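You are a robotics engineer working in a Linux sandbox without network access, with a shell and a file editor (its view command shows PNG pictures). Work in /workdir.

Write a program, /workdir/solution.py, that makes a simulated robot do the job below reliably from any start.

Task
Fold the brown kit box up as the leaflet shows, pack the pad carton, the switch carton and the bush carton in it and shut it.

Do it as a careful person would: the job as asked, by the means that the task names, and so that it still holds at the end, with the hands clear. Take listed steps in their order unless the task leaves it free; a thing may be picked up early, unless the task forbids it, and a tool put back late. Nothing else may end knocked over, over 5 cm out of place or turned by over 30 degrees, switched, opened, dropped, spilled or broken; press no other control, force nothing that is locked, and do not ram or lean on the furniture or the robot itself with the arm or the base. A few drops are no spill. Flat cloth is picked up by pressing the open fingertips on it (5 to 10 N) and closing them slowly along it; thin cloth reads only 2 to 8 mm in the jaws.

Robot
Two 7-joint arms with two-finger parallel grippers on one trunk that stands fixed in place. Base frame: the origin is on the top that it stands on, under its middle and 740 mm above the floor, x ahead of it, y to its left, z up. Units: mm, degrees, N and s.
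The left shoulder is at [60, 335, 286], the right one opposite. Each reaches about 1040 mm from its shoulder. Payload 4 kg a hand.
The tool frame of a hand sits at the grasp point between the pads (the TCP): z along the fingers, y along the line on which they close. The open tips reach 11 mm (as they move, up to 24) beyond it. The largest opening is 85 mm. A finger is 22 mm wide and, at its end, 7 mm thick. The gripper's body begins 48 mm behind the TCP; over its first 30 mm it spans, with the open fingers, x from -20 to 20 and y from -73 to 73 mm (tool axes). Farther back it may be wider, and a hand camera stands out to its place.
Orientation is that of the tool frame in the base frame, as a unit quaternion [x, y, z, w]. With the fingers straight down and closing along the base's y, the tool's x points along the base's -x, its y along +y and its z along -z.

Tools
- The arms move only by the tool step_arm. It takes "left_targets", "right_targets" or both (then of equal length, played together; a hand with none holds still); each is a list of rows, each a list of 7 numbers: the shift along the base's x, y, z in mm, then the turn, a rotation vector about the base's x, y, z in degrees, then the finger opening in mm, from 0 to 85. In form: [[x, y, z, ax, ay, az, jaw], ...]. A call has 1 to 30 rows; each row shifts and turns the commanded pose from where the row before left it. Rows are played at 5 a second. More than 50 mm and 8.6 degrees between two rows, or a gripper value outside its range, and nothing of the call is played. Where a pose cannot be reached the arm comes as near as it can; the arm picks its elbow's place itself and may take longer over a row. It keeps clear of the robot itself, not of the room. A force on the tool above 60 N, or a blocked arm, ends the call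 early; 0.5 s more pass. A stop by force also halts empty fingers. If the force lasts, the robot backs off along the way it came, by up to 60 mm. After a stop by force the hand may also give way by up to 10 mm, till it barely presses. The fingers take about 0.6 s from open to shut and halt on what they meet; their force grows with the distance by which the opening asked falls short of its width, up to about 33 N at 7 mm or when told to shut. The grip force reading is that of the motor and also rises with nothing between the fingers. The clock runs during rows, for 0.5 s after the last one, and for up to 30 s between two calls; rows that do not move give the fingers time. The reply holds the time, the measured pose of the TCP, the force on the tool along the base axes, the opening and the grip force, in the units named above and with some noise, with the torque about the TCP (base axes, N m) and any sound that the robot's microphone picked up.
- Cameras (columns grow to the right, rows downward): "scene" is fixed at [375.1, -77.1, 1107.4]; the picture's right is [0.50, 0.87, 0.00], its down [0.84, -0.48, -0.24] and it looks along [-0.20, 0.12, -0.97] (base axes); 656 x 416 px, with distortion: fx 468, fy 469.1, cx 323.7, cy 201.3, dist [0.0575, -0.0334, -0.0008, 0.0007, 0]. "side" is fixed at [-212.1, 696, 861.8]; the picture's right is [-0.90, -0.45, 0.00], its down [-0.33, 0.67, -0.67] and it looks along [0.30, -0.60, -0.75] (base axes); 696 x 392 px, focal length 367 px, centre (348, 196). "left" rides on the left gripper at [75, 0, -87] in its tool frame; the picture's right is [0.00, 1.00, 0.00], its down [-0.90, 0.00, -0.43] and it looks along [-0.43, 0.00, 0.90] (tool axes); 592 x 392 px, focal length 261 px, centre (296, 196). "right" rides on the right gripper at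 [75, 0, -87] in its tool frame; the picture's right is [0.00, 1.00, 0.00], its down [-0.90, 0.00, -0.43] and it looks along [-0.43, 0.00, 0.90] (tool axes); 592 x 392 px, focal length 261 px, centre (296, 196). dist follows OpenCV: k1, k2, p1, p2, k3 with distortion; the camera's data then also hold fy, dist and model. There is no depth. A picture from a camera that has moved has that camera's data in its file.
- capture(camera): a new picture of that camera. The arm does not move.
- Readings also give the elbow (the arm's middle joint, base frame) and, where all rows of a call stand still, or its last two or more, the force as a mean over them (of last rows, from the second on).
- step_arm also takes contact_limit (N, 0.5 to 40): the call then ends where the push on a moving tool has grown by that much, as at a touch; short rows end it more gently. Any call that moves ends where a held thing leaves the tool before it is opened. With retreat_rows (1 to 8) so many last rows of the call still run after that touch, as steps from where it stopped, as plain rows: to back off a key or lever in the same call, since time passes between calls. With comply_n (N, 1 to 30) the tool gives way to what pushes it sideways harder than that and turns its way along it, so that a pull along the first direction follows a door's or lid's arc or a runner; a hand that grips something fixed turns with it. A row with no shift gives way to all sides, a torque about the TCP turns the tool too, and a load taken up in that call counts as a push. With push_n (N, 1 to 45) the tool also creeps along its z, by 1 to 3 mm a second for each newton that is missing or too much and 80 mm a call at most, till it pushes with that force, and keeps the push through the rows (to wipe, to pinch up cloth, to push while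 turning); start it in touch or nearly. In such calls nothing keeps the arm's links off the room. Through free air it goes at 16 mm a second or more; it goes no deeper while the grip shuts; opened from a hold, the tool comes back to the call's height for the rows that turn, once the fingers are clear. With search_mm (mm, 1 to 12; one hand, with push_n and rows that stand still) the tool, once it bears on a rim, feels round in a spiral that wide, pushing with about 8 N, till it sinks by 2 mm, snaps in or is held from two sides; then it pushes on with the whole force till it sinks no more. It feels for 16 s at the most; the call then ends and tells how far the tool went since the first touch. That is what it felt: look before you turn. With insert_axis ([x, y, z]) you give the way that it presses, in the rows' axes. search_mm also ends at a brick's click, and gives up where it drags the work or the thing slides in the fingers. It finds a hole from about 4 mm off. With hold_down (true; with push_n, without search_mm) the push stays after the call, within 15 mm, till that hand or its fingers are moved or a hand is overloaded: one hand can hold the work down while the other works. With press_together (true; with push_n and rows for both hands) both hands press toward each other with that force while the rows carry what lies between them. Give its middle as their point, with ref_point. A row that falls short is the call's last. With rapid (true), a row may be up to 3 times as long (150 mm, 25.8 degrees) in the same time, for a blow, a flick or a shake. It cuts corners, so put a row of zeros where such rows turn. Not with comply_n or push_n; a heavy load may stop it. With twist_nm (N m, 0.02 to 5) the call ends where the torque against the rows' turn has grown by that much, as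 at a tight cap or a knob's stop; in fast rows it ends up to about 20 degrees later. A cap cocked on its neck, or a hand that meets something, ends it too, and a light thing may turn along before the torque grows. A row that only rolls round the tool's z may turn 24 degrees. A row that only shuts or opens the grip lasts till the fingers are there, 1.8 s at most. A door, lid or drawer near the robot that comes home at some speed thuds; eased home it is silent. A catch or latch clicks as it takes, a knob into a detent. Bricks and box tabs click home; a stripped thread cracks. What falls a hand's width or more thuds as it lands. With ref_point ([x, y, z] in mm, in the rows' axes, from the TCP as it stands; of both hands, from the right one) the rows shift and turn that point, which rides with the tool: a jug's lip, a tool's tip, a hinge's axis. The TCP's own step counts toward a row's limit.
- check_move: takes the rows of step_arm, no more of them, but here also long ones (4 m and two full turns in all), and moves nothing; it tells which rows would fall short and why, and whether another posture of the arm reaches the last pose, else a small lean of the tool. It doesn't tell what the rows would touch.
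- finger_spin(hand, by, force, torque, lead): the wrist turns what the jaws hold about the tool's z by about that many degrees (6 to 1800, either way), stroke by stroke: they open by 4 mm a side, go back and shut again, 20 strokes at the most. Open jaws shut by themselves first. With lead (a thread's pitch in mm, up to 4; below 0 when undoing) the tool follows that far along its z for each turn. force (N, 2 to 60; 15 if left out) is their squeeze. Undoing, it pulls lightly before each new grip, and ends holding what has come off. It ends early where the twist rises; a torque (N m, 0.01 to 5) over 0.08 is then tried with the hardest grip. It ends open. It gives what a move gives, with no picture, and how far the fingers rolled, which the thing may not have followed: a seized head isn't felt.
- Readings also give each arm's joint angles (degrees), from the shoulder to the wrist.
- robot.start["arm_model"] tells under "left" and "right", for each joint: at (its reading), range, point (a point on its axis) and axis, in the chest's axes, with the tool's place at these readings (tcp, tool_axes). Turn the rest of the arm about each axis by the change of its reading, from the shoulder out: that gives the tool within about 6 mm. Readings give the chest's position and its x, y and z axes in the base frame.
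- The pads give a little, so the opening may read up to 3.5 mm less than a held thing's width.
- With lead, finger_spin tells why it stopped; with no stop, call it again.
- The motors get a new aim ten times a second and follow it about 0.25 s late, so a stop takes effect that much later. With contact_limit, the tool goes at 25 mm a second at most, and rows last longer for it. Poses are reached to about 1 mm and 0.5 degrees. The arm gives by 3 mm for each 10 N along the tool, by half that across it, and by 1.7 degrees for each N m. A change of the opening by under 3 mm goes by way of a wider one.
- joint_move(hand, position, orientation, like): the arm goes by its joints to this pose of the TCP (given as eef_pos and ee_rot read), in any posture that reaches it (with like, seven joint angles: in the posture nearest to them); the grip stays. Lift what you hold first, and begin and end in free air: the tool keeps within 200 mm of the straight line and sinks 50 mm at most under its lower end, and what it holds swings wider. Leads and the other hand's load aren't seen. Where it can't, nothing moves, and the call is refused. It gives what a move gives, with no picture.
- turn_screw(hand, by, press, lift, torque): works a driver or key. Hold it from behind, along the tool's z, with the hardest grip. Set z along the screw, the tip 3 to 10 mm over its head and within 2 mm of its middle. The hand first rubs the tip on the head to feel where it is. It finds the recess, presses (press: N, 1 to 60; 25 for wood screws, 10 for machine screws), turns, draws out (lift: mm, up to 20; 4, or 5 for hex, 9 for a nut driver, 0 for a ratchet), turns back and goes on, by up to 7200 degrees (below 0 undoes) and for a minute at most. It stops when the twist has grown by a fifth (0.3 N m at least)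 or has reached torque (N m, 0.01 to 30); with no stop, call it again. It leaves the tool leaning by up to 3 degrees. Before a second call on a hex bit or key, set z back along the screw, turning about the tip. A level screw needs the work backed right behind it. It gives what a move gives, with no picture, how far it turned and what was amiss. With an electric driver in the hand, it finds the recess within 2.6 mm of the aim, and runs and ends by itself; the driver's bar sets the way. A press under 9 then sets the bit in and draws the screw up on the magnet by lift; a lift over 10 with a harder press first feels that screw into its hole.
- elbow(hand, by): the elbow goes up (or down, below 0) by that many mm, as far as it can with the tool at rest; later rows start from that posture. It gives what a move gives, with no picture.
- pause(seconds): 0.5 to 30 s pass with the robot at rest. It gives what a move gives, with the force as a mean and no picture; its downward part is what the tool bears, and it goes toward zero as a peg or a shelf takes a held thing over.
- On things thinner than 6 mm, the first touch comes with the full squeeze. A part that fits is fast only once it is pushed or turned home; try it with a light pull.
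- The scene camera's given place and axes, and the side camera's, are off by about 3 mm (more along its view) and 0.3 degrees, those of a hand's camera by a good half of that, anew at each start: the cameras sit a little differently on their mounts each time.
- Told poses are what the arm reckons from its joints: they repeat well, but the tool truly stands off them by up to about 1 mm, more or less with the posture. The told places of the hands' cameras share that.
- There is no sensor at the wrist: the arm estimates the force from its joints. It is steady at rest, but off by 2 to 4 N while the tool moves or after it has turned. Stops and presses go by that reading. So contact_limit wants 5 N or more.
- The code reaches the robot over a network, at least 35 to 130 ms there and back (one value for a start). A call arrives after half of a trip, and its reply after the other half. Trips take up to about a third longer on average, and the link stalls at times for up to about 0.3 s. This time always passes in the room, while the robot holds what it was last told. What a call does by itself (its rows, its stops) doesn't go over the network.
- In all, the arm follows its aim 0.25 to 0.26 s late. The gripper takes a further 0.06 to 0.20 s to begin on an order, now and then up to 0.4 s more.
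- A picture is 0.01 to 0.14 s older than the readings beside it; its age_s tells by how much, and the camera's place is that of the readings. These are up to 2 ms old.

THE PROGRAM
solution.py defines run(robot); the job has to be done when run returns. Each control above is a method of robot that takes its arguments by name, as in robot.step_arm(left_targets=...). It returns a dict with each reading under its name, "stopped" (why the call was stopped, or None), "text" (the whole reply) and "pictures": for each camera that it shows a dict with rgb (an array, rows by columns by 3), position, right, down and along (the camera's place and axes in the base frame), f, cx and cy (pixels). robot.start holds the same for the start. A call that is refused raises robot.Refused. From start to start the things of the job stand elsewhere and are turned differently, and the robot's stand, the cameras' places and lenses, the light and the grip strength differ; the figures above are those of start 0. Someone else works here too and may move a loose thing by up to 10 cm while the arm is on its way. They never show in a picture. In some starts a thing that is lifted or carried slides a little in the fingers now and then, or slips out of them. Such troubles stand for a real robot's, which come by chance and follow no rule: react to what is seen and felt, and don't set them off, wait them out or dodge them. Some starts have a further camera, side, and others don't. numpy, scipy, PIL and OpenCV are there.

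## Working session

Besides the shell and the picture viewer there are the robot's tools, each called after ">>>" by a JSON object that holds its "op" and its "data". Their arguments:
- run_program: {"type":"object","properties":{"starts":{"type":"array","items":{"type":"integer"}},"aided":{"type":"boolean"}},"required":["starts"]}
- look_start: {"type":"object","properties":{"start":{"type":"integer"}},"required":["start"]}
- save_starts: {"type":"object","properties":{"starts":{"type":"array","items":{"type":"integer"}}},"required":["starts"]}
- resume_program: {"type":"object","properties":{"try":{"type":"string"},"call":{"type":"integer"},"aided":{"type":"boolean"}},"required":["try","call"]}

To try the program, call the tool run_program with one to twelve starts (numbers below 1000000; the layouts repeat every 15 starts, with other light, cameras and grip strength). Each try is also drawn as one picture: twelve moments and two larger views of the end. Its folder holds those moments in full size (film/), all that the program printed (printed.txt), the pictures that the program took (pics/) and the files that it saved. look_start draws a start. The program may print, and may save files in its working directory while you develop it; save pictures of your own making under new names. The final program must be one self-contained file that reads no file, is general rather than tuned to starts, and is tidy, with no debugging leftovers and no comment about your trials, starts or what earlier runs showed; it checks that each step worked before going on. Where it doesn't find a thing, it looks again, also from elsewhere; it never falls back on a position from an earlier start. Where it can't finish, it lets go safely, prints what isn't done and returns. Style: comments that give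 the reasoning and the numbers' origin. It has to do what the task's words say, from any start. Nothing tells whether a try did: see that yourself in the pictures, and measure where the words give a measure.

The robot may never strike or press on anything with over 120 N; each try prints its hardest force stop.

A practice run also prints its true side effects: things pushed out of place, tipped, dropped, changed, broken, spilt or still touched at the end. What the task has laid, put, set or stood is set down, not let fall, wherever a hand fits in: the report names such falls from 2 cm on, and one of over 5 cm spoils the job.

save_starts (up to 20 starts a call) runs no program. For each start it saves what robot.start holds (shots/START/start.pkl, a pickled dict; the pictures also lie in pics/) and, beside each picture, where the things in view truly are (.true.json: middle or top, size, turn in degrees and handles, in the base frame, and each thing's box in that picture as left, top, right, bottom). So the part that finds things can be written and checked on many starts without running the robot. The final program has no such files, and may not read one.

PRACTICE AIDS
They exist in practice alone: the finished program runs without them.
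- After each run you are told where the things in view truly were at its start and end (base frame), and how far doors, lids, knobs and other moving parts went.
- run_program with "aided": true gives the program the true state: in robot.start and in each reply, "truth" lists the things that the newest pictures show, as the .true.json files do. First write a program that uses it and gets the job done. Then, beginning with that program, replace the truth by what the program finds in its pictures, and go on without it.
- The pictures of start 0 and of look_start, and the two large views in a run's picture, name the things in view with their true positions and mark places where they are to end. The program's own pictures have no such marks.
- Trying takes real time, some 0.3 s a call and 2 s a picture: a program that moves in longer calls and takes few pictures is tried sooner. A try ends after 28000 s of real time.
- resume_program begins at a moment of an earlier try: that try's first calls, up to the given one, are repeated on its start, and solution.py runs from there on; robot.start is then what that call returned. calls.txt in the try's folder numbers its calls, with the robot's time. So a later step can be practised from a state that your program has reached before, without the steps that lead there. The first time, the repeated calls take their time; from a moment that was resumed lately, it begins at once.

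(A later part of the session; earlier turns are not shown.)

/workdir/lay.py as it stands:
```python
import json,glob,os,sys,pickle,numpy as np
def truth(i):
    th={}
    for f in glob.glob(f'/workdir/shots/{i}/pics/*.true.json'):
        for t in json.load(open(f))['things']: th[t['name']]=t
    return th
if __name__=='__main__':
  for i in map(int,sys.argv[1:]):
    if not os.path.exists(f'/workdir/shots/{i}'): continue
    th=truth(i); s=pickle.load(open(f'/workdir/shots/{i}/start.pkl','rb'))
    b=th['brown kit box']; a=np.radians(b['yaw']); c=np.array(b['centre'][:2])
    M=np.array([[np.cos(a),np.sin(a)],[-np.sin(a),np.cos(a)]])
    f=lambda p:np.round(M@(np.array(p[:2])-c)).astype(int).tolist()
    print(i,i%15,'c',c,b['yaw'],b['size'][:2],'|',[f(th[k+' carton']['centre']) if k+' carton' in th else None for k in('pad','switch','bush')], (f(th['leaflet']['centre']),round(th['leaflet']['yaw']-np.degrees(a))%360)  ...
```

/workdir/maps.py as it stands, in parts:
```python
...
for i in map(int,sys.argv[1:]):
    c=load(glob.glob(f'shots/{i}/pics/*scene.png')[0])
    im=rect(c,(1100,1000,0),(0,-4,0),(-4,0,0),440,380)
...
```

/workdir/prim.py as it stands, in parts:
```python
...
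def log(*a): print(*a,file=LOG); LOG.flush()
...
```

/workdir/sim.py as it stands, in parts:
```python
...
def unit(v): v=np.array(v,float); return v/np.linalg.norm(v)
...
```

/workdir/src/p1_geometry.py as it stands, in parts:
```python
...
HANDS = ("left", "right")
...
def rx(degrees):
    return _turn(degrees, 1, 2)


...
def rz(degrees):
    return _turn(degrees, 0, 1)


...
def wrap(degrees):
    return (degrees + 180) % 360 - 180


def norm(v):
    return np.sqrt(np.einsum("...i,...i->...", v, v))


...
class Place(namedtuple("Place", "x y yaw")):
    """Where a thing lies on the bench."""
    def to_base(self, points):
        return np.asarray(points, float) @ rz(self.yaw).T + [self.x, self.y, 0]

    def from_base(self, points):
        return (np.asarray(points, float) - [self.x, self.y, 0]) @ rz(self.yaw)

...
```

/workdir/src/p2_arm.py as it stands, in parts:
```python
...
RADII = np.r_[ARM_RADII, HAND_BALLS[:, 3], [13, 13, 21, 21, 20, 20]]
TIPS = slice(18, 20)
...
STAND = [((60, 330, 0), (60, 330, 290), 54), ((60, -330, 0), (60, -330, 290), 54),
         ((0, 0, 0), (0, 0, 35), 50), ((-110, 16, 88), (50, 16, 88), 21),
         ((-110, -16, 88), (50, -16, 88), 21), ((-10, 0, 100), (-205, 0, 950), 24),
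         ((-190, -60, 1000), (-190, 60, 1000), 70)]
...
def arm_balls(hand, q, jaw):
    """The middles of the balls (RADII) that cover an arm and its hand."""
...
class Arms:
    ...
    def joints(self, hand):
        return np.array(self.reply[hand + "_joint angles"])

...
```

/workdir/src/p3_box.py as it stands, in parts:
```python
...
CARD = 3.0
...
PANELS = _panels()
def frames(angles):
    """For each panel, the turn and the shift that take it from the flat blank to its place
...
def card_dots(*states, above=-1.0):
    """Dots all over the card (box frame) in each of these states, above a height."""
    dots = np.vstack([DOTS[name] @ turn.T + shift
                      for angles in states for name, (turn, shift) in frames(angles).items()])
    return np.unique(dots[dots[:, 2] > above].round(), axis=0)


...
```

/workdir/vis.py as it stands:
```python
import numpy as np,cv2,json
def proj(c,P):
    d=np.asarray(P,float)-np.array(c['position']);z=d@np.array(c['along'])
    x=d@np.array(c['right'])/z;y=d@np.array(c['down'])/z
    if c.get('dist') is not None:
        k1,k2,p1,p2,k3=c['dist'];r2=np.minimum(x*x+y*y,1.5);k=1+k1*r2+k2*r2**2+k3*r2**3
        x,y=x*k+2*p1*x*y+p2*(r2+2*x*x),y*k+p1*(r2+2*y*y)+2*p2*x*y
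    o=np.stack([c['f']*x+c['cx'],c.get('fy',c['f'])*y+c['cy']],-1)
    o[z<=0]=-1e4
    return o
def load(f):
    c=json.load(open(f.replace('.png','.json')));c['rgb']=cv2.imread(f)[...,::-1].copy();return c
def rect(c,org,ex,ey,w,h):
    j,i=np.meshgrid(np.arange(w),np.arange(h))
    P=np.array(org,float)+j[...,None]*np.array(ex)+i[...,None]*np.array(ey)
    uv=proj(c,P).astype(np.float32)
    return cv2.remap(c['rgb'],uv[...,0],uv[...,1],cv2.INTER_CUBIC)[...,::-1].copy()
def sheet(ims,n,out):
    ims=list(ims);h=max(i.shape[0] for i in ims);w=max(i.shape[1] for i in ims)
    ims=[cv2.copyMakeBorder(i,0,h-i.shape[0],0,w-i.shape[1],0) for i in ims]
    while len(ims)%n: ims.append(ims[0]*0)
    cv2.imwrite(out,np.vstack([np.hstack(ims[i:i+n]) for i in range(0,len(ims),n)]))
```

```bash
cd /workdir && ./l2; ./sh side '-15:' 5 0.55; tail -1 runs/033*/calls.txt
```

```text
 -> inwa=93 frwa=90 wato=87 lesi=89 risi=89 lebaea=93 ribaea=89 bawa=7 fl=62 lewi=96 riwi=97 367 421 2 45 0 -> rifrea=90 -> 366 417 2 44 0 
plan 0.8 left 0 18 t570 -> li=-2 
step l e [0,0,0] F [1,0,-4] w 3.2 -> bawa=66 fl=39 li=8 -> bawa=24 fl=62 li=-0 
step l e [0,1,1] F [2,2,2] -> bawa=90 li=13 -> bawa=39 li=-0 -> 364 414 2 44 0 
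grip l e [0,0,0] F [0,0,2] w 56.0 
grip l e [0,0,1] F [1,-2,3] w 70.0 -> bawa=38 
grip l e [0,-1,0] F [1,0,3] w 58.0 
plan 1.0 left 2 6 t698 
step l e [-1,1,0] F [0,1,2] -> bawa=90 li=27 
step l e [0,1,3] F [0,1,12] -> bawa=89 fl=56 li=53 
step l e [0,6,3] F [-1,11,12] w 84.8 -> lebaea=89 bawa=86 fl=27 li=62 367 413 2 44 0 
step r e [0,-3,-3] F [1,-4,-5] -> bawa=84 fl=117 li=66 372 406 2 44 0 
step r e [0,-1,-1] F [-3,-3,0] -> bawa=86 fl=104 li=69 368 410 2 44 0 
step l e [0,0,4] F [0,-1,14] w 85.5 -> fl=114 li=79 
step r e [1,0,0] F [-2,2,-2] -> fl=92 li=80 
step l e [-1,0,0] F [1,0,5] w 85.2 -> bawa=88 fl=86 li=94 
step l e [-1,1,0] F [-1,0,2] w 85.2 
step l e [-1,1,0] F [0,0,2] w 85.2 499 761.4 s capture
```

View /workdir/tmp/a.jpg

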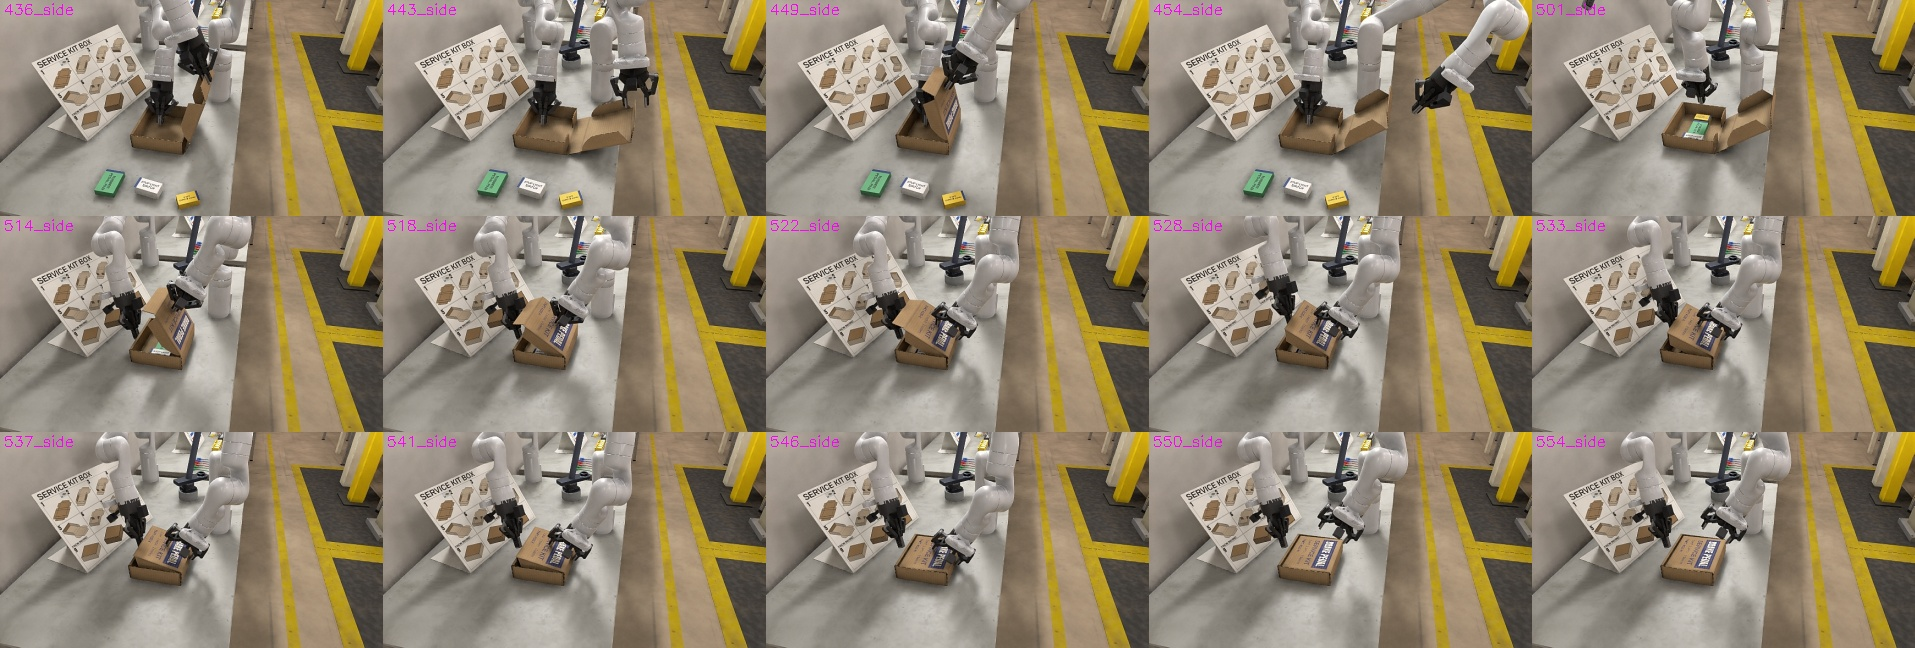

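```bash
cd /workdir && cp e.py tmp/e033.py; awk 'NR>430 && $4!="capture" {printf "%s:%s ", $1, substr($4,1,1)}' runs/033*/calls.txt
```

```text
432:j 433:j 434:j 435:j 436:s 437:s 438:s 440:s 441:s 442:s 443:s 447:j 448:j 450:j 451:j 452:j 453:j 455:s 456:s 457:s 461:s 465:s 469:s 470:s 471:s 475:s 479:s 483:s 487:s 488:p 492:s 496:p 
```

```bash
cd /workdir && python3 - <<'E'
from vis import *
import glob
ims=[]
for i in [0,1,2,3,19,5,6,7,8,9,10,11,12,13,14,1003]:
    im=cv2.imread(glob.glob(f'shots/{i}/pics/*scene.png')[0]); h,w=im.shape[:2]
    im=cv2.resize(im,(490,int(490*h/w)),interpolation=cv2.INTER_AREA); cv2.putText(im,f"{i} {w}x{h} {'S' if glob.glob(f'shots/{i}/pics/*side.png') else ''}",(5,20),0,.6,(0,0,255),2); ims.append(im)
sheet(ims,4,'tmp/a.jpg')
E
```

```text
(no output)
```

View /workdir/tmp/a.jpg

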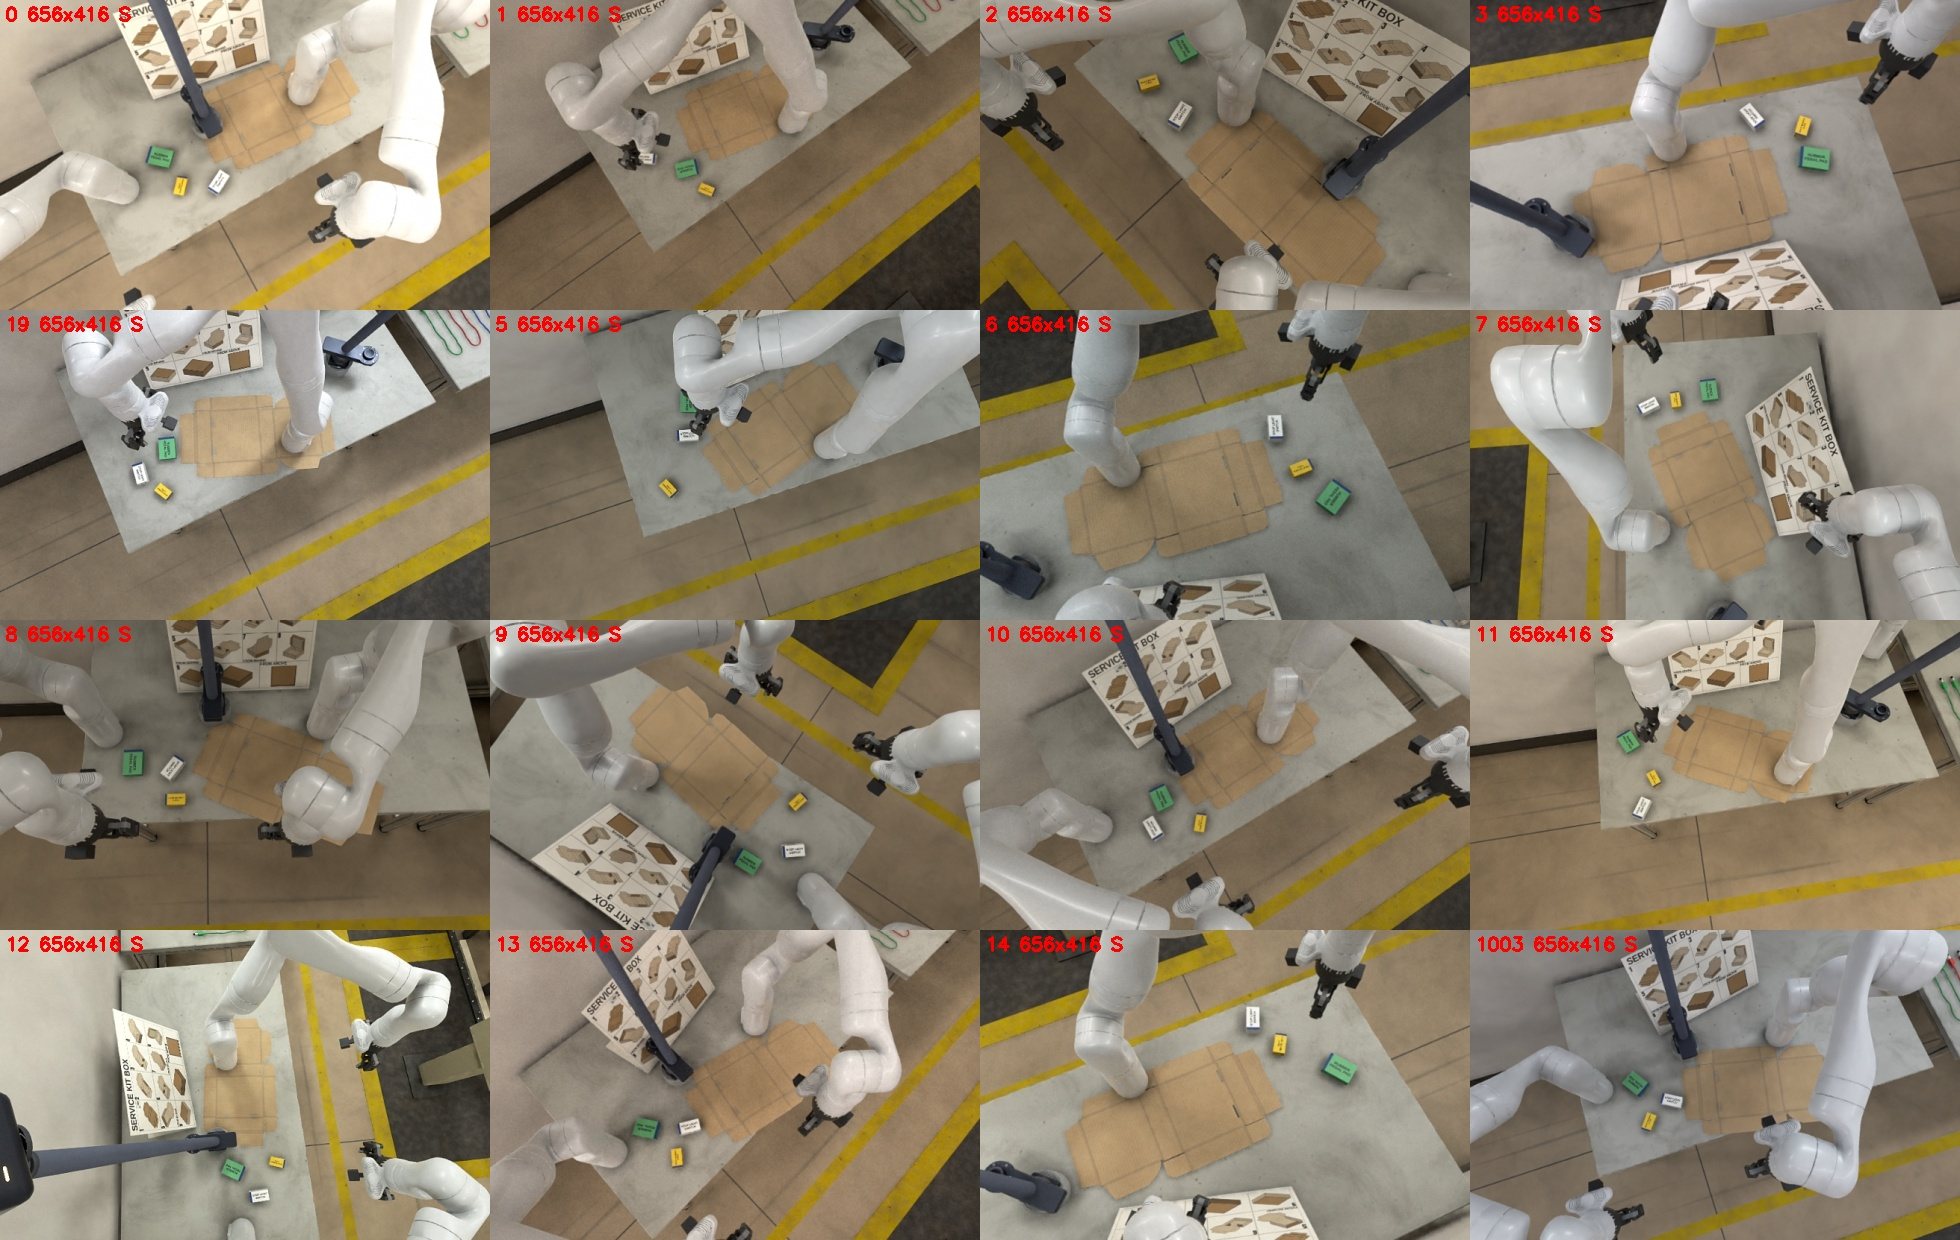

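```bash
cd /workdir
cat > src/p5_sight.py <<'E'


# ---------------------------------------------------------------- seeing

def robot_balls(reply):
    """Closely set balls over the whole robot, to blank it out of the pictures."""
    rods = [(a, b, r, r) for a, b, r in STAND]
    links = [(0, 4), (4, 8), (8, 13), (13, 10), (10, 9), (14, 14), (15, 15), (16, 17),
             (18, 20), (20, 22), (22, 9), (20, 9), (19, 21), (21, 23), (23, 9), (21, 9)]
    for hand in HANDS:
        balls = arm_balls(hand, reply[hand + "_joint angles"], np.clip(reply[hand + "_width"], 0, 85))
        rods += [(balls[i], balls[j], RADII[i] + 2, RADII[j] + 2) for i, j in links]
        rods += [(tip, tip + 7 * unit(balls[9] - balls[10]), 14, 14) for tip in balls[TIPS]]
    return np.vstack([np.linspace([*a, ra], [*b, rb], int(2 * norm(np.subtract(b, a)) / ra) + 2)
                      for a, b, ra, rb in rods])


class View:
    """A picture as logarithms of lightness, warmth (red over blue) and greenness, whose steps
    across an edge depend neither on the light nor on the camera's colour cast. What the robot
    hides is blank (NaN)."""

    def __init__(self, picture, robot):
        self.position = np.array(picture["position"], float)
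        self.axes = np.array([picture[key] for key in ("right", "down", "along")], float)
        self.focal = picture["f"], picture.get("fy") or picture["f"]
        self.centre = picture["cx"], picture["cy"]
        self.dist = picture.get("dist")
        rgb = cv2.GaussianBlur(np.asarray(picture["rgb"], np.float32), (0, 0), 0.6)
        r, g, b = np.log(rgb + 8).transpose(2, 0, 1)
        self.colours = np.dstack([(r + 2 * g + b) / 4, r - b, 2 * g - r - b])
        height, width = r.shape
        rows, columns = np.mgrid[1:height:4, 1:width:4]
        rays = unit(np.dstack([(columns - self.centre[0]) / self.focal[0],
                               (rows - self.centre[1]) / self.focal[1], np.ones(rows.shape)]) @ self.axes)
        middles = robot[:, :3] - self.position
        grazing = norm(middles) ** 2 - robot[:, 3] ** 2
        hidden = (rays @ middles[grazing > 0].T > np.sqrt(grazing[grazing > 0])).any(-1)
        self.colours[cv2.resize(hidden.astype(np.float32), (width, height)) > 0.3] = np.nan

    def pixels(self, points):
        x, y, z = np.moveaxis(((points - self.position) @ self.axes.T).astype(np.float32), -1, 0)
        depth = np.maximum(z, 1e-3)
        x, y = x / depth, y / depth
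        if self.dist is not None:
            k1, k2, p1, p2, k3 = map(float, self.dist)
            x, y = np.clip(x, -3, 3), np.clip(y, -3, 3)
            r2 = np.minimum(x * x + y * y, 1.8)  # the series holds inside the picture only
            k = 1 + r2 * (k1 + r2 * (k2 + r2 * k3)) + 2 * p1 * y + 2 * p2 * x
            x, y = x * k + p2 * r2, y * k + p1 * r2
        return np.stack([self.focal[0] * x + self.centre[0], self.focal[1] * y + self.centre[1]], -1)

    def read(self, points):
        """The colours at an array (rows, columns) of points."""
        return cv2.remap(self.colours, self.pixels(points).astype(np.float32), None, cv2.INTER_LINEAR,
                         borderValue=(np.nan,) * 3)
E
cat > pv.py <<'E'
import glob,sys,time,pickle,json,os
for f in sorted(glob.glob('/workdir/src/p*.py')): exec(compile(open(f).read(),f,'exec'))
from lay import truth
from vis import sheet,rect
STARTS=sorted(int(x) for x in os.listdir('/workdir/shots'))
def start(i,cams=None):
    s=pickle.load(open(f'/workdir/shots/{i}/start.pkl','rb')); b=robot_balls(s); V={}
    for k,p in s['pictures'].items():
        if cams is None or k in cams: V[k]=View(p,b); V[k].pic=p
    return s,V
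def canvas(v):
    im=v.pic['rgb'][...,::-1].copy(); m=np.isnan(v.colours[...,0]); im[m]=im[m]*.6+[80,0,0]; return im
def dots(im,v,P,c=(0,0,255),r=1):
    for x,y in v.pixels(np.asarray(P,float)).reshape(-1,2):
        if abs(x)<2e3 and abs(y)<2e3: cv2.circle(im,(int(x*16),int(y*16)),int(r*16),c,-1,cv2.LINE_AA,4)
E
python3 - <<'E'
from pv import *
ims=[]
for i in STARTS[:15]+[19]:
    s,V=start(i); print(i,[np.round(s[h+'_eef_pos']).astype(int).tolist() for h in HANDS],[round(s[h+'_joint angles'][6]) for h in HANDS],[k for k in V if V[k].dist is not None],end='; ')
print()
for i in (0,1,6,13,1003):
    s,V=start(i); t=truth(i); b=t['brown kit box']; pl=Place(*b['centre'][:2],b['yaw']); v=V['scene']
    P=[pl.to_base((0,0,3)),pl.to_base((125,-185,0)),pl.to_base((450,-100,0))]+[Place(*t[n+' carton']['centre'][:2],t[n+' carton']['yaw']).to_base((0,t[n+' carton']['size'][1]/2-5,t[n+' carton']['size'][2])) for n in('pad','switch','bush')]
    print(i,*[str(x.round(2)) for x in v.read(np.array([P]))[0]])
for i,c in((19,'side'),(7,'scene'),(11,'side')):
    s,V=start(i); t=truth(i)['leaflet']; pl=Place(*t['centre'][:2],t['yaw']); R=rz(pl.yaw); up=unit([0,140,265]); print(t['size'],t['centre'],t['yaw'])
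    im=rect(V[c].pic,pl.to_base(np.array([-240,-96.5,0])+330*up),R@X,-R@up,480,360); cv2.rectangle(im,(30,30),(450,330),(0,0,255)); ims.append(im)
s,V=start(19); ims+=[cv2.resize(canvas(V[k]),(480,320)) for k in('scene','side','left')]
sheet(ims,3,'tmp/a.jpg')
E
```

```text
0 [[445, 117, 316], [448, -309, 304]] [137, 137] ['scene']; 1 [[482, 568, 304], [371, 64, 330]] [-137, 129] ['scene']; 2 [[376, -17, 242], [436, -492, 299]] [130, -143] ['scene']; 3 [[414, 591, 332], [374, 20, 341]] [-137, 132] ['scene']; 5 [[410, 459, 314], [376, 17, 341]] [-150, 133] ['scene']; 6 [[422, 623, 296], [370, 68, 325]] [-134, 129] ['scene']; 7 [[409, 637, 287], [376, 10, 233]] [-136, 133] ['scene']; 8 [[426, 176, 264], [419, -191, 336]] [143, 146] ['scene']; 9 [[427, 170, 286], [426, -175, 315]] [144, 144] ['scene']; 10 [[446, 399, 326], [447, -107, 299]] [-156, 139] ['scene']; 11 [[387, 547, 342], [370, 66, 328]] [-140, 128] ['scene']; 12 [[490, 235, 255], [446, -114, 254]] [157, 138] ['scene']; 13 [[439, 138, 242], [486, -242, 285]] [137, 144] ['scene']; 14 [[450, 603, 251], [374, 46, 244]] [-138, 127] ['scene']; 15 [[457, 48, 270], [462, -285, 284]] [137, 135] ['scene']; 19 [[447, 512, 299], [372, 60, 307]] [-142, 129] ['scene']; 
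0 [5.16 0.51 0.13] [5.05 0.15 0.06] [5.02 0.39 0.09] [4.84 0.11 0.33] [5.02 0.12 0.05] [4.94 1.51 1.11]
1 [4.85 0.54 0.1 ] [4.58 0.05 0.07] [4.67 0.42 0.09] [ 4.83 -0.01  0.86] [nan nan nan] [5.   1.2  0.78]
6 [4.93 0.39 0.11] [4.96 0.03 0.06] [3.87 0.66 0.53] [ 4.61 -0.11  0.67] [ 5.25 -0.01  0.04] [4.97 1.15 0.87]
13 [4.86 0.52 0.1 ] [5.11 0.16 0.03] [4.94 0.46 0.12] [ 4.72 -0.02  0.8 ] [4.52 0.19 0.08] [5.02 1.3  0.89]
1003 [4.81 0.39 0.07] [4.97 0.01 0.02] [4.84 0.24 0.02] [ 4.73 -0.18  0.79] [ 5.24 -0.02  0.  ] [4.84 1.13 0.82]
[420.0, 193.0, 265.0] [483.0, 125.0, 133.0] -148.0
[420.0, 193.0, 265.0] [503.0, 133.0, 133.0] -126.0
[420.0, 193.0, 265.0] [502.0, 101.0, 133.0] -133.0
```

View /workdir/tmp/a.jpg

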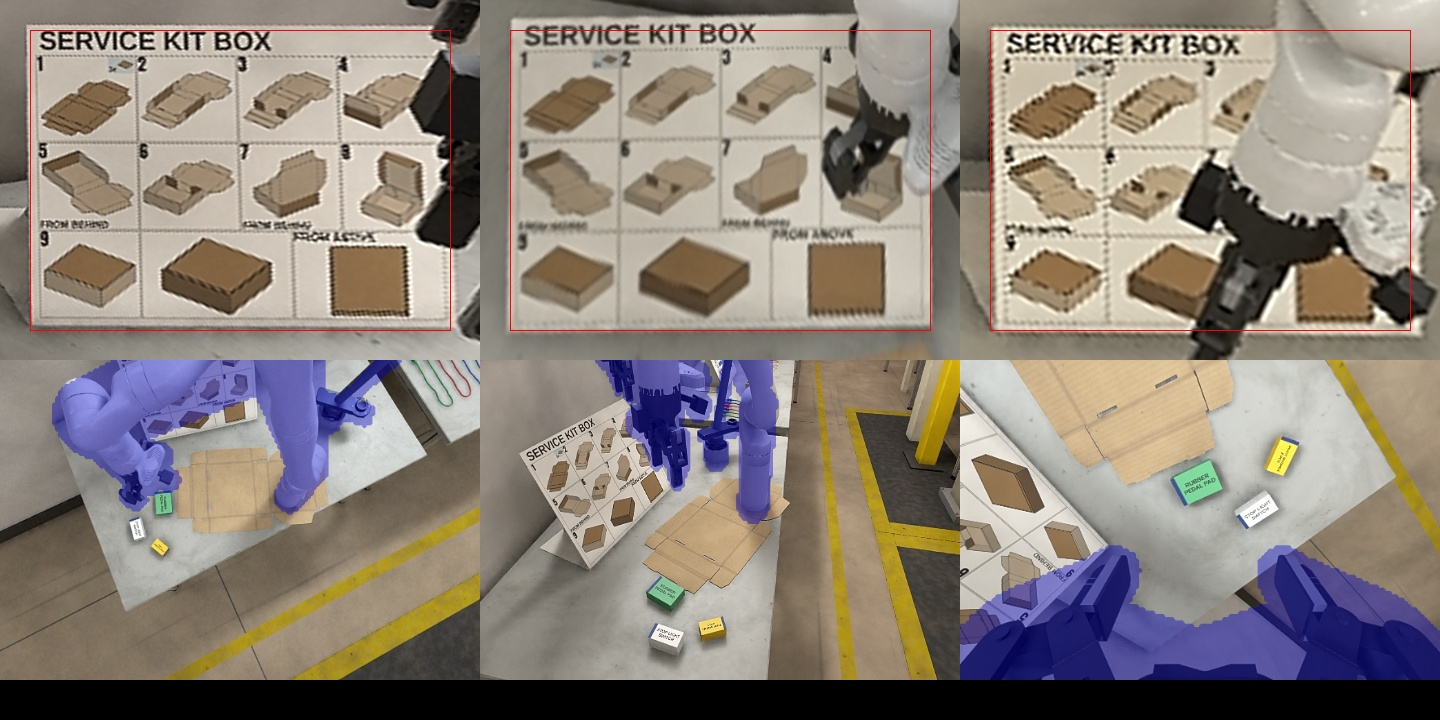

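```bash
cd /workdir && cat >> src/p5_sight.py <<'E'


# Things are found by their edges. A Sighting holds points of a thing's edges (in its own frame)
# that a view should show, the directions that lead across them out of the thing, and a test that
# scores the colours inside against those outside from 0 to 1.
Sighting = namedtuple("Sighting", "view points across test")
LIGHT, WARM, GREEN = (np.s_[..., k] for k in range(3))


def ramp(value, low, high):
    return np.clip((value - low) / (high - low), 0, 1)


# The colours as read from pictures (warmth, greenness): bench 0.05, 0.05; card 0.5, 0.1; the
# room's floor 0.35, 0.1; pad carton -0.1, 0.8; bush carton 1.2, 0.9; the cartons' stripe -0.7.
def warmer(inner, outer):
    return ramp(inner[WARM] - outer[WARM], 0.03, 0.33) * ramp(inner[GREEN], 0.45, 0.3)


def greyer(inner, outer):
    redder = (outer[WARM] - outer[GREEN]) - (inner[WARM] - inner[GREEN])
    return ramp(redder, 0.03, 0.2) * ramp(np.abs(inner[WARM] - 0.05), 0.3, 0.15)


def unlike(inner, outer):
    return ramp(norm(inner - outer), 0.04, 0.3)


def blue(colour):
    return ramp(colour[WARM], -0.15, -0.4)


def bluer(inner, outer):
    return blue(inner) * ramp(outer[WARM] - inner[WARM], 0.05, 0.45)


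def marks(sighting, places, width):
    """Each edge point's score (NaN if unseen) with the thing at each of some places. The colours
    are read so many mm to either side, or 1.3 pixels if that is more."""
    view, points, across, test = sighting
    places = np.atleast_2d(places)
    turn, shift = np.swapaxes(rz(places[:, 2]), 1, 2), (places * [1, 1, 0])[:, None]
    points, across = points @ turn + shift, across @ turn
    across *= np.maximum(width, 1.3 * norm(points - view.position) / view.focal[0])[..., None]
    return test(view.read(points - across), view.read(points + across))


def total(sightings, places, width):
    return sum(np.concatenate([np.nansum(marks(sighting, part, width) - 0.15, 1)
                               for part in np.array_split(places, len(places) // 4000 + 1)])
               for sighting in sightings if len(sighting.points))


def settle(sightings, place, first, last, lever):
    """Climb to the best place nearby, in steps that halve from first to last (mm)."""
    around = np.array(list(itertools.product((0, -1, 1), repeat=3))) * [1, 1, np.degrees(1 / lever)]
    place, step = np.array(place, float), first
    while step >= last:
        for _ in range(6):
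            k = np.argmax(total(sightings, place + step * around, 1.5 * step))
            place += step * around[k]
            if k == 0:
                break
        step /= 2
    return Place(place[0], place[1], wrap(place[2]))


def grid(xs, ys, yaws):
    return np.stack(np.meshgrid(xs, ys, yaws), -1).reshape(-1, 3).astype(float)


def search(sightings, places, step, last, lever):
    """The best of the few best in a grid of places, once each has been settled."""
    score, found = total(sightings, places, 0.7 * step), []
    for _ in range(5):
        best = places[np.argmax(score)]
        found.append(settle(sightings, best, step / 2, last, lever))
        score[(norm((places - best)[:, :2]) < 2.5 * step) & (np.abs(wrap(places - best)[:, 2]) < 20)] = -1e9
    return found[np.argmax(total(sightings, np.array(found), 1.5 * last))]


def quality(sightings, place, width):
    """How many of the edge points are in sight, and their mean score."""
    score = np.concatenate([[]] + [marks(s, place, width)[0] for s in sightings if len(s.points)])
    score = score[~np.isnan(score)]
    return len(score), score.mean() if len(score) else 0.0


def rim(corners, step):
    """Points round a level, anticlockwise outline, with the outward direction at each."""
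    corners = np.asarray(corners, float)
    found = [(a + (b - a) * (k + 0.5) / n, np.cross(unit(b - a), Z))
             for a, b in zip(corners, np.roll(corners, -1, 0))
             for n in [int(norm(b - a) / step + 0.5)] for k in range(n)]
    return tuple(np.array(column) for column in zip(*found))


def oblong(length, width, z=0.0, x=0.0):
    return np.array([[-1, -1, 0], [1, -1, 0], [1, 1, 0], [-1, 1, 0]]) * [length / 2, width / 2, 0] + [x, 0, z]


BENCH = (1200.0, 750.0)


def find_bench(views):
    """The bench's top. The camera post stands on it."""
    places = grid(np.arange(-640, 641, 40), np.arange(-640, 641, 40), np.arange(0, 180, 3))
    post = np.einsum("nji,nj->ni", rz(places[:, 2]), -places * [1, 1, 0])
    sightings = [Sighting(view, *rim(oblong(*BENCH), 50), greyer) for view in views]
    place = search(sightings, places[(2 * np.abs(post[:, :2]) < BENCH).all(1)], 40, 4, 500)
    return place, quality(sightings, place, 15)


def bench_grid(bench, step, yaws):
    places = grid(*(np.arange(-size / 2, size / 2, step) for size in BENCH), yaws)
    return bench.to_base(places) + [0, 0, bench.yaw]


def find_leaflet(views, bench):
    """The leaflet, by its brown drawings. Its board is 420 by 300 mm and leans back by 28
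    degrees; its frame lies under the middle of its lower edge, with y to the back."""
    drawings = [(x, y, 42, 29) for x in (-152, -50, 50, 150) for y in (141, 227)]
    drawings += [(-150, 50, 42, 32), (-24, 50, 52, 36), (129, 47, 42, 38)]
    board = rx(62).T
    ring = np.array([rz(a) @ X for a in range(0, 360, 60)])
    points = np.vstack([[x, y, 0] + ring * [a, b, 0] for x, y, a, b in drawings]) @ board
    sightings = [Sighting(view, points, np.tile(ring @ board, (len(drawings), 1)), warmer) for view in views]
    place = search(sightings, bench_grid(bench, 30, np.arange(0, 360, 8)), 30, 7, 150)
    return place, quality(sightings, place, 15)


def _free(name, points):
    """Which points of a panel's rim lie on a cut edge rather than on a crease."""
    creased = [name] * (name != "floor") + [other for other, panel in PANELS.items() if panel.parent == name]
    return np.all([np.abs((points - PANELS[other].pivot) @ PANELS[other].out) > 2 for other in creased], 0)


RIMS = {name: (points, out, _free(name, points)) for name, panel in PANELS.items()
        for points, out in [rim(panel.outline, 5)]}


def card_depth(eye, rays, posed):
    """How far each ray goes till it meets the card."""
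    depth = np.full(len(rays), np.inf)
    for name, (turn, shift) in posed.items():
        start, way, outline = (eye - shift) @ turn, rays @ turn, PANELS[name].outline
        t = (CARD / 2 - start[2]) / (way[:, 2] + 1e-12)
        out = unit(np.cross(np.roll(outline, -1, 0) - outline, Z))
        inside = ((start + t[:, None] * way) @ out.T < (outline * out).sum(1) + 1).all(1)
        depth = np.where(inside & (t > 0), np.minimum(depth, t), depth)
    return depth


def box_sightings(view, place, angles, names=PANELS):
    """What a view should show of some panels: their outline against the bench, and their cut
    edges in front of other card."""
    eye, posed = place.from_base(view.position), frames(angles)
    points, out, face, free = (np.concatenate(column) for column in zip(*(
        (points @ turn.T + shift, out @ turn.T, 0 * out + turn[:, 2], free)
        for (points, out, free), (turn, shift) in ((RIMS[name], posed[name]) for name in names))))
    rays = unit(points - eye)
    across = unit(np.cross(np.cross(face, out), rays))
    across *= np.sign((across * out).sum(1))[:, None]
    seen = card_depth(eye, rays, posed) > norm(points - eye) - 6
    points = points + CARD / 2 * np.sign((across * face).sum(1))[:, None] * face
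    bare = np.isinf(card_depth(eye, unit(points + 4 * across - eye), posed))
    return (Sighting(view, points[seen & bare], across[seen & bare], warmer),
            Sighting(view, points[seen & free & ~bare], across[seen & free & ~bare], unlike))


def thinned(sightings, every):
    return [s._replace(points=s.points[::every], across=s.across[::every]) for s in sightings]


def find_blank(views, bench):
    sightings = thinned([box_sightings(view, bench, {})[0] for view in views], 5)
    place = search(sightings, bench_grid(bench, 30, np.arange(0, 360, 6)), 30, 1.5, 200)
    return place, quality(sightings, place, 6)


# The cartons' sizes, and how well a colour matches each. All have a blue stripe at one end.
Carton = namedtuple("Carton", "size colour")
CARTONS = {
    "pad": Carton((78, 56, 19), lambda c: ramp(c[GREEN] - np.maximum(c[WARM], 0), 0.15, 0.45)),
    "switch": Carton((70, 36, 26), lambda c: ramp(np.abs(c[WARM] - 0.05) + np.abs(c[GREEN]), 0.45, 0.3)),
    "bush": Carton((58, 32, 20), lambda c: ramp(np.minimum(c[WARM] - 0.3, c[GREEN]), 0.25, 0.5))}


def carton_sightings(views, name, size):
    def test(inner, outer):
        step = unlike(inner, outer)
        if name == "switch":  # as grey as the bench, but lighter
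            step = ramp((inner - outer)[LIGHT] + np.abs(inner - outer)[WARM], 0.04, 0.3)
        return np.maximum(CARTONS[name].colour(inner) * step, bluer(inner, outer))

    length, width, height = size
    stripe = rim(oblong(0.12 * length, width, height, -0.44 * length), width / 3)
    return [Sighting(view, *edges, check) for view in views
            for edges, check in ((rim(oblong(*size), 11), test), (stripe, bluer))]


def find_carton(views, name, places):
    sightings = carton_sightings(views, name, CARTONS[name].size)
    place = search(sightings, places, 10, 1, 35)
    return place, quality(sightings, place, 3)
E
cat > t3.py <<'E'
from pv import *
from multiprocessing import Pool
def f(i):
    s,V=start(i,sys.argv[1].split(',')); vs=list(V.values()); t=truth(i); t0=time.time(); Q=lambda q:'%d/%.2f'%q
    E=lambda p,n,o=(0,0,0):np.r_[np.array(p[:2])-Place(*t[n]['centre'][:2],t[n]['yaw']).to_base(o)[:2],wrap(p[2]-t[n]['yaw'])].round().astype(int).tolist() if n in t else '?'
    b,q=find_bench(vs); o=[i,np.round(b).astype(int).tolist(),Q(q)]
    l,q=find_leaflet(vs,b); o+=[E(l,'leaflet',(0,-96.5,0)),Q(q)]
    x,q=find_blank(vs,b); o+=[E(x,'brown kit box'),Q(q)]
    v=V['scene']; im=canvas(v); dots(im,v,b.to_base(rim(oblong(*BENCH),20)[0]),r=2); dots(im,v,l.to_base((rim(oblong(420,300),20)[0]+[0,150,0])@rx(62).T),(0,255,0),2); dots(im,v,x.to_base(card_dots({})),(255,0,0))
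    print(*[str(a).replace(' ','') for a in o],round(time.time()-t0),flush=True); return cv2.resize(im,None,fx=.58,fy=.58,interpolation=cv2.INTER_AREA),(tuple(b),tuple(l))
R=Pool(2).map(f,STARTS); sheet([r[0] for r in R],5,'tmp/a.jpg')
if 'side' in sys.argv[1]: json.dump({i%15:r[1] for i,r in zip(STARTS,R)},open('tmp/rooms.json','w'))
E
export OMP_NUM_THREADS=1; python3 t3.py scene,left,right
```

```text
0 [-300,-75,1] 40/0.52 ? 49/0.56 [8,-1,0] 49/0.90 7
3 [230,120,44] 64/0.68 [-4,-1,0] 93/0.63 [-4,1,0] 102/0.89 8
1 [300,185,45] 72/0.71 [7,-2,-2] 57/0.64 [0,-1,-1] 95/0.75 7
5 [305,185,45] 76/0.65 [1,-5,0] 80/0.59 [-2,-2,-1] 80/0.89 8
2 [-85,-265,90] 33/0.46 ? 57/0.58 [-3,-6,0] 64/0.60 8
6 [300,185,45] 57/0.71 [-2,-2,0] 72/0.58 [-6,-5,0] 107/0.78 7
10 [-80,200,90] 47/0.59 ? 51/0.56 [4,-2,0] 53/0.85 6
7 [305,190,45] 54/0.50 [4,4,-2] 86/0.65 [0,1,0] 115/0.90 7
11 [305,180,45] 80/0.65 [4,-5,0] 74/0.70 [0,-3,0] 118/0.69 7
8 [-35,200,90] 50/0.69 ? 41/0.61 [0,1,-180] 72/0.44 8
12 [-35,200,90] 64/0.66 ? 66/0.60 [0,1,0] 44/0.84 6
9 [-30,205,90] 63/0.49 ? 54/0.56 [1,6,0] 103/0.49 8
13 [-255,-35,0] 50/0.31 ? 46/0.56 [5,-10,0] 75/0.48 7
16 [310,185,45] 69/0.78 [2,-2,1] 51/0.67 [2,-1,0] 91/0.87 8
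14 [310,190,45] 47/0.75 [1,0,0] 55/0.62 [0,0,0] 100/0.90 7
17 [-85,-150,90] 42/0.69 ? 57/0.58 [-3,1,0] 59/0.77 8
15 [-85,160,89] 39/0.93 ? 31/0.61 [-2,6,0] 51/0.89 8
19 [310,185,45] 71/0.67 [1,-5,-2] 59/0.61 [5,0,1] 106/0.78 7
34 [305,185,45] 43/0.63 [-3,-4,-2] 96/0.59 [0,0,1] 90/0.94 7
1003 [-40,195,90] 59/0.54 ? 47/0.54 [-11,-4,0] 62/0.51 6
```

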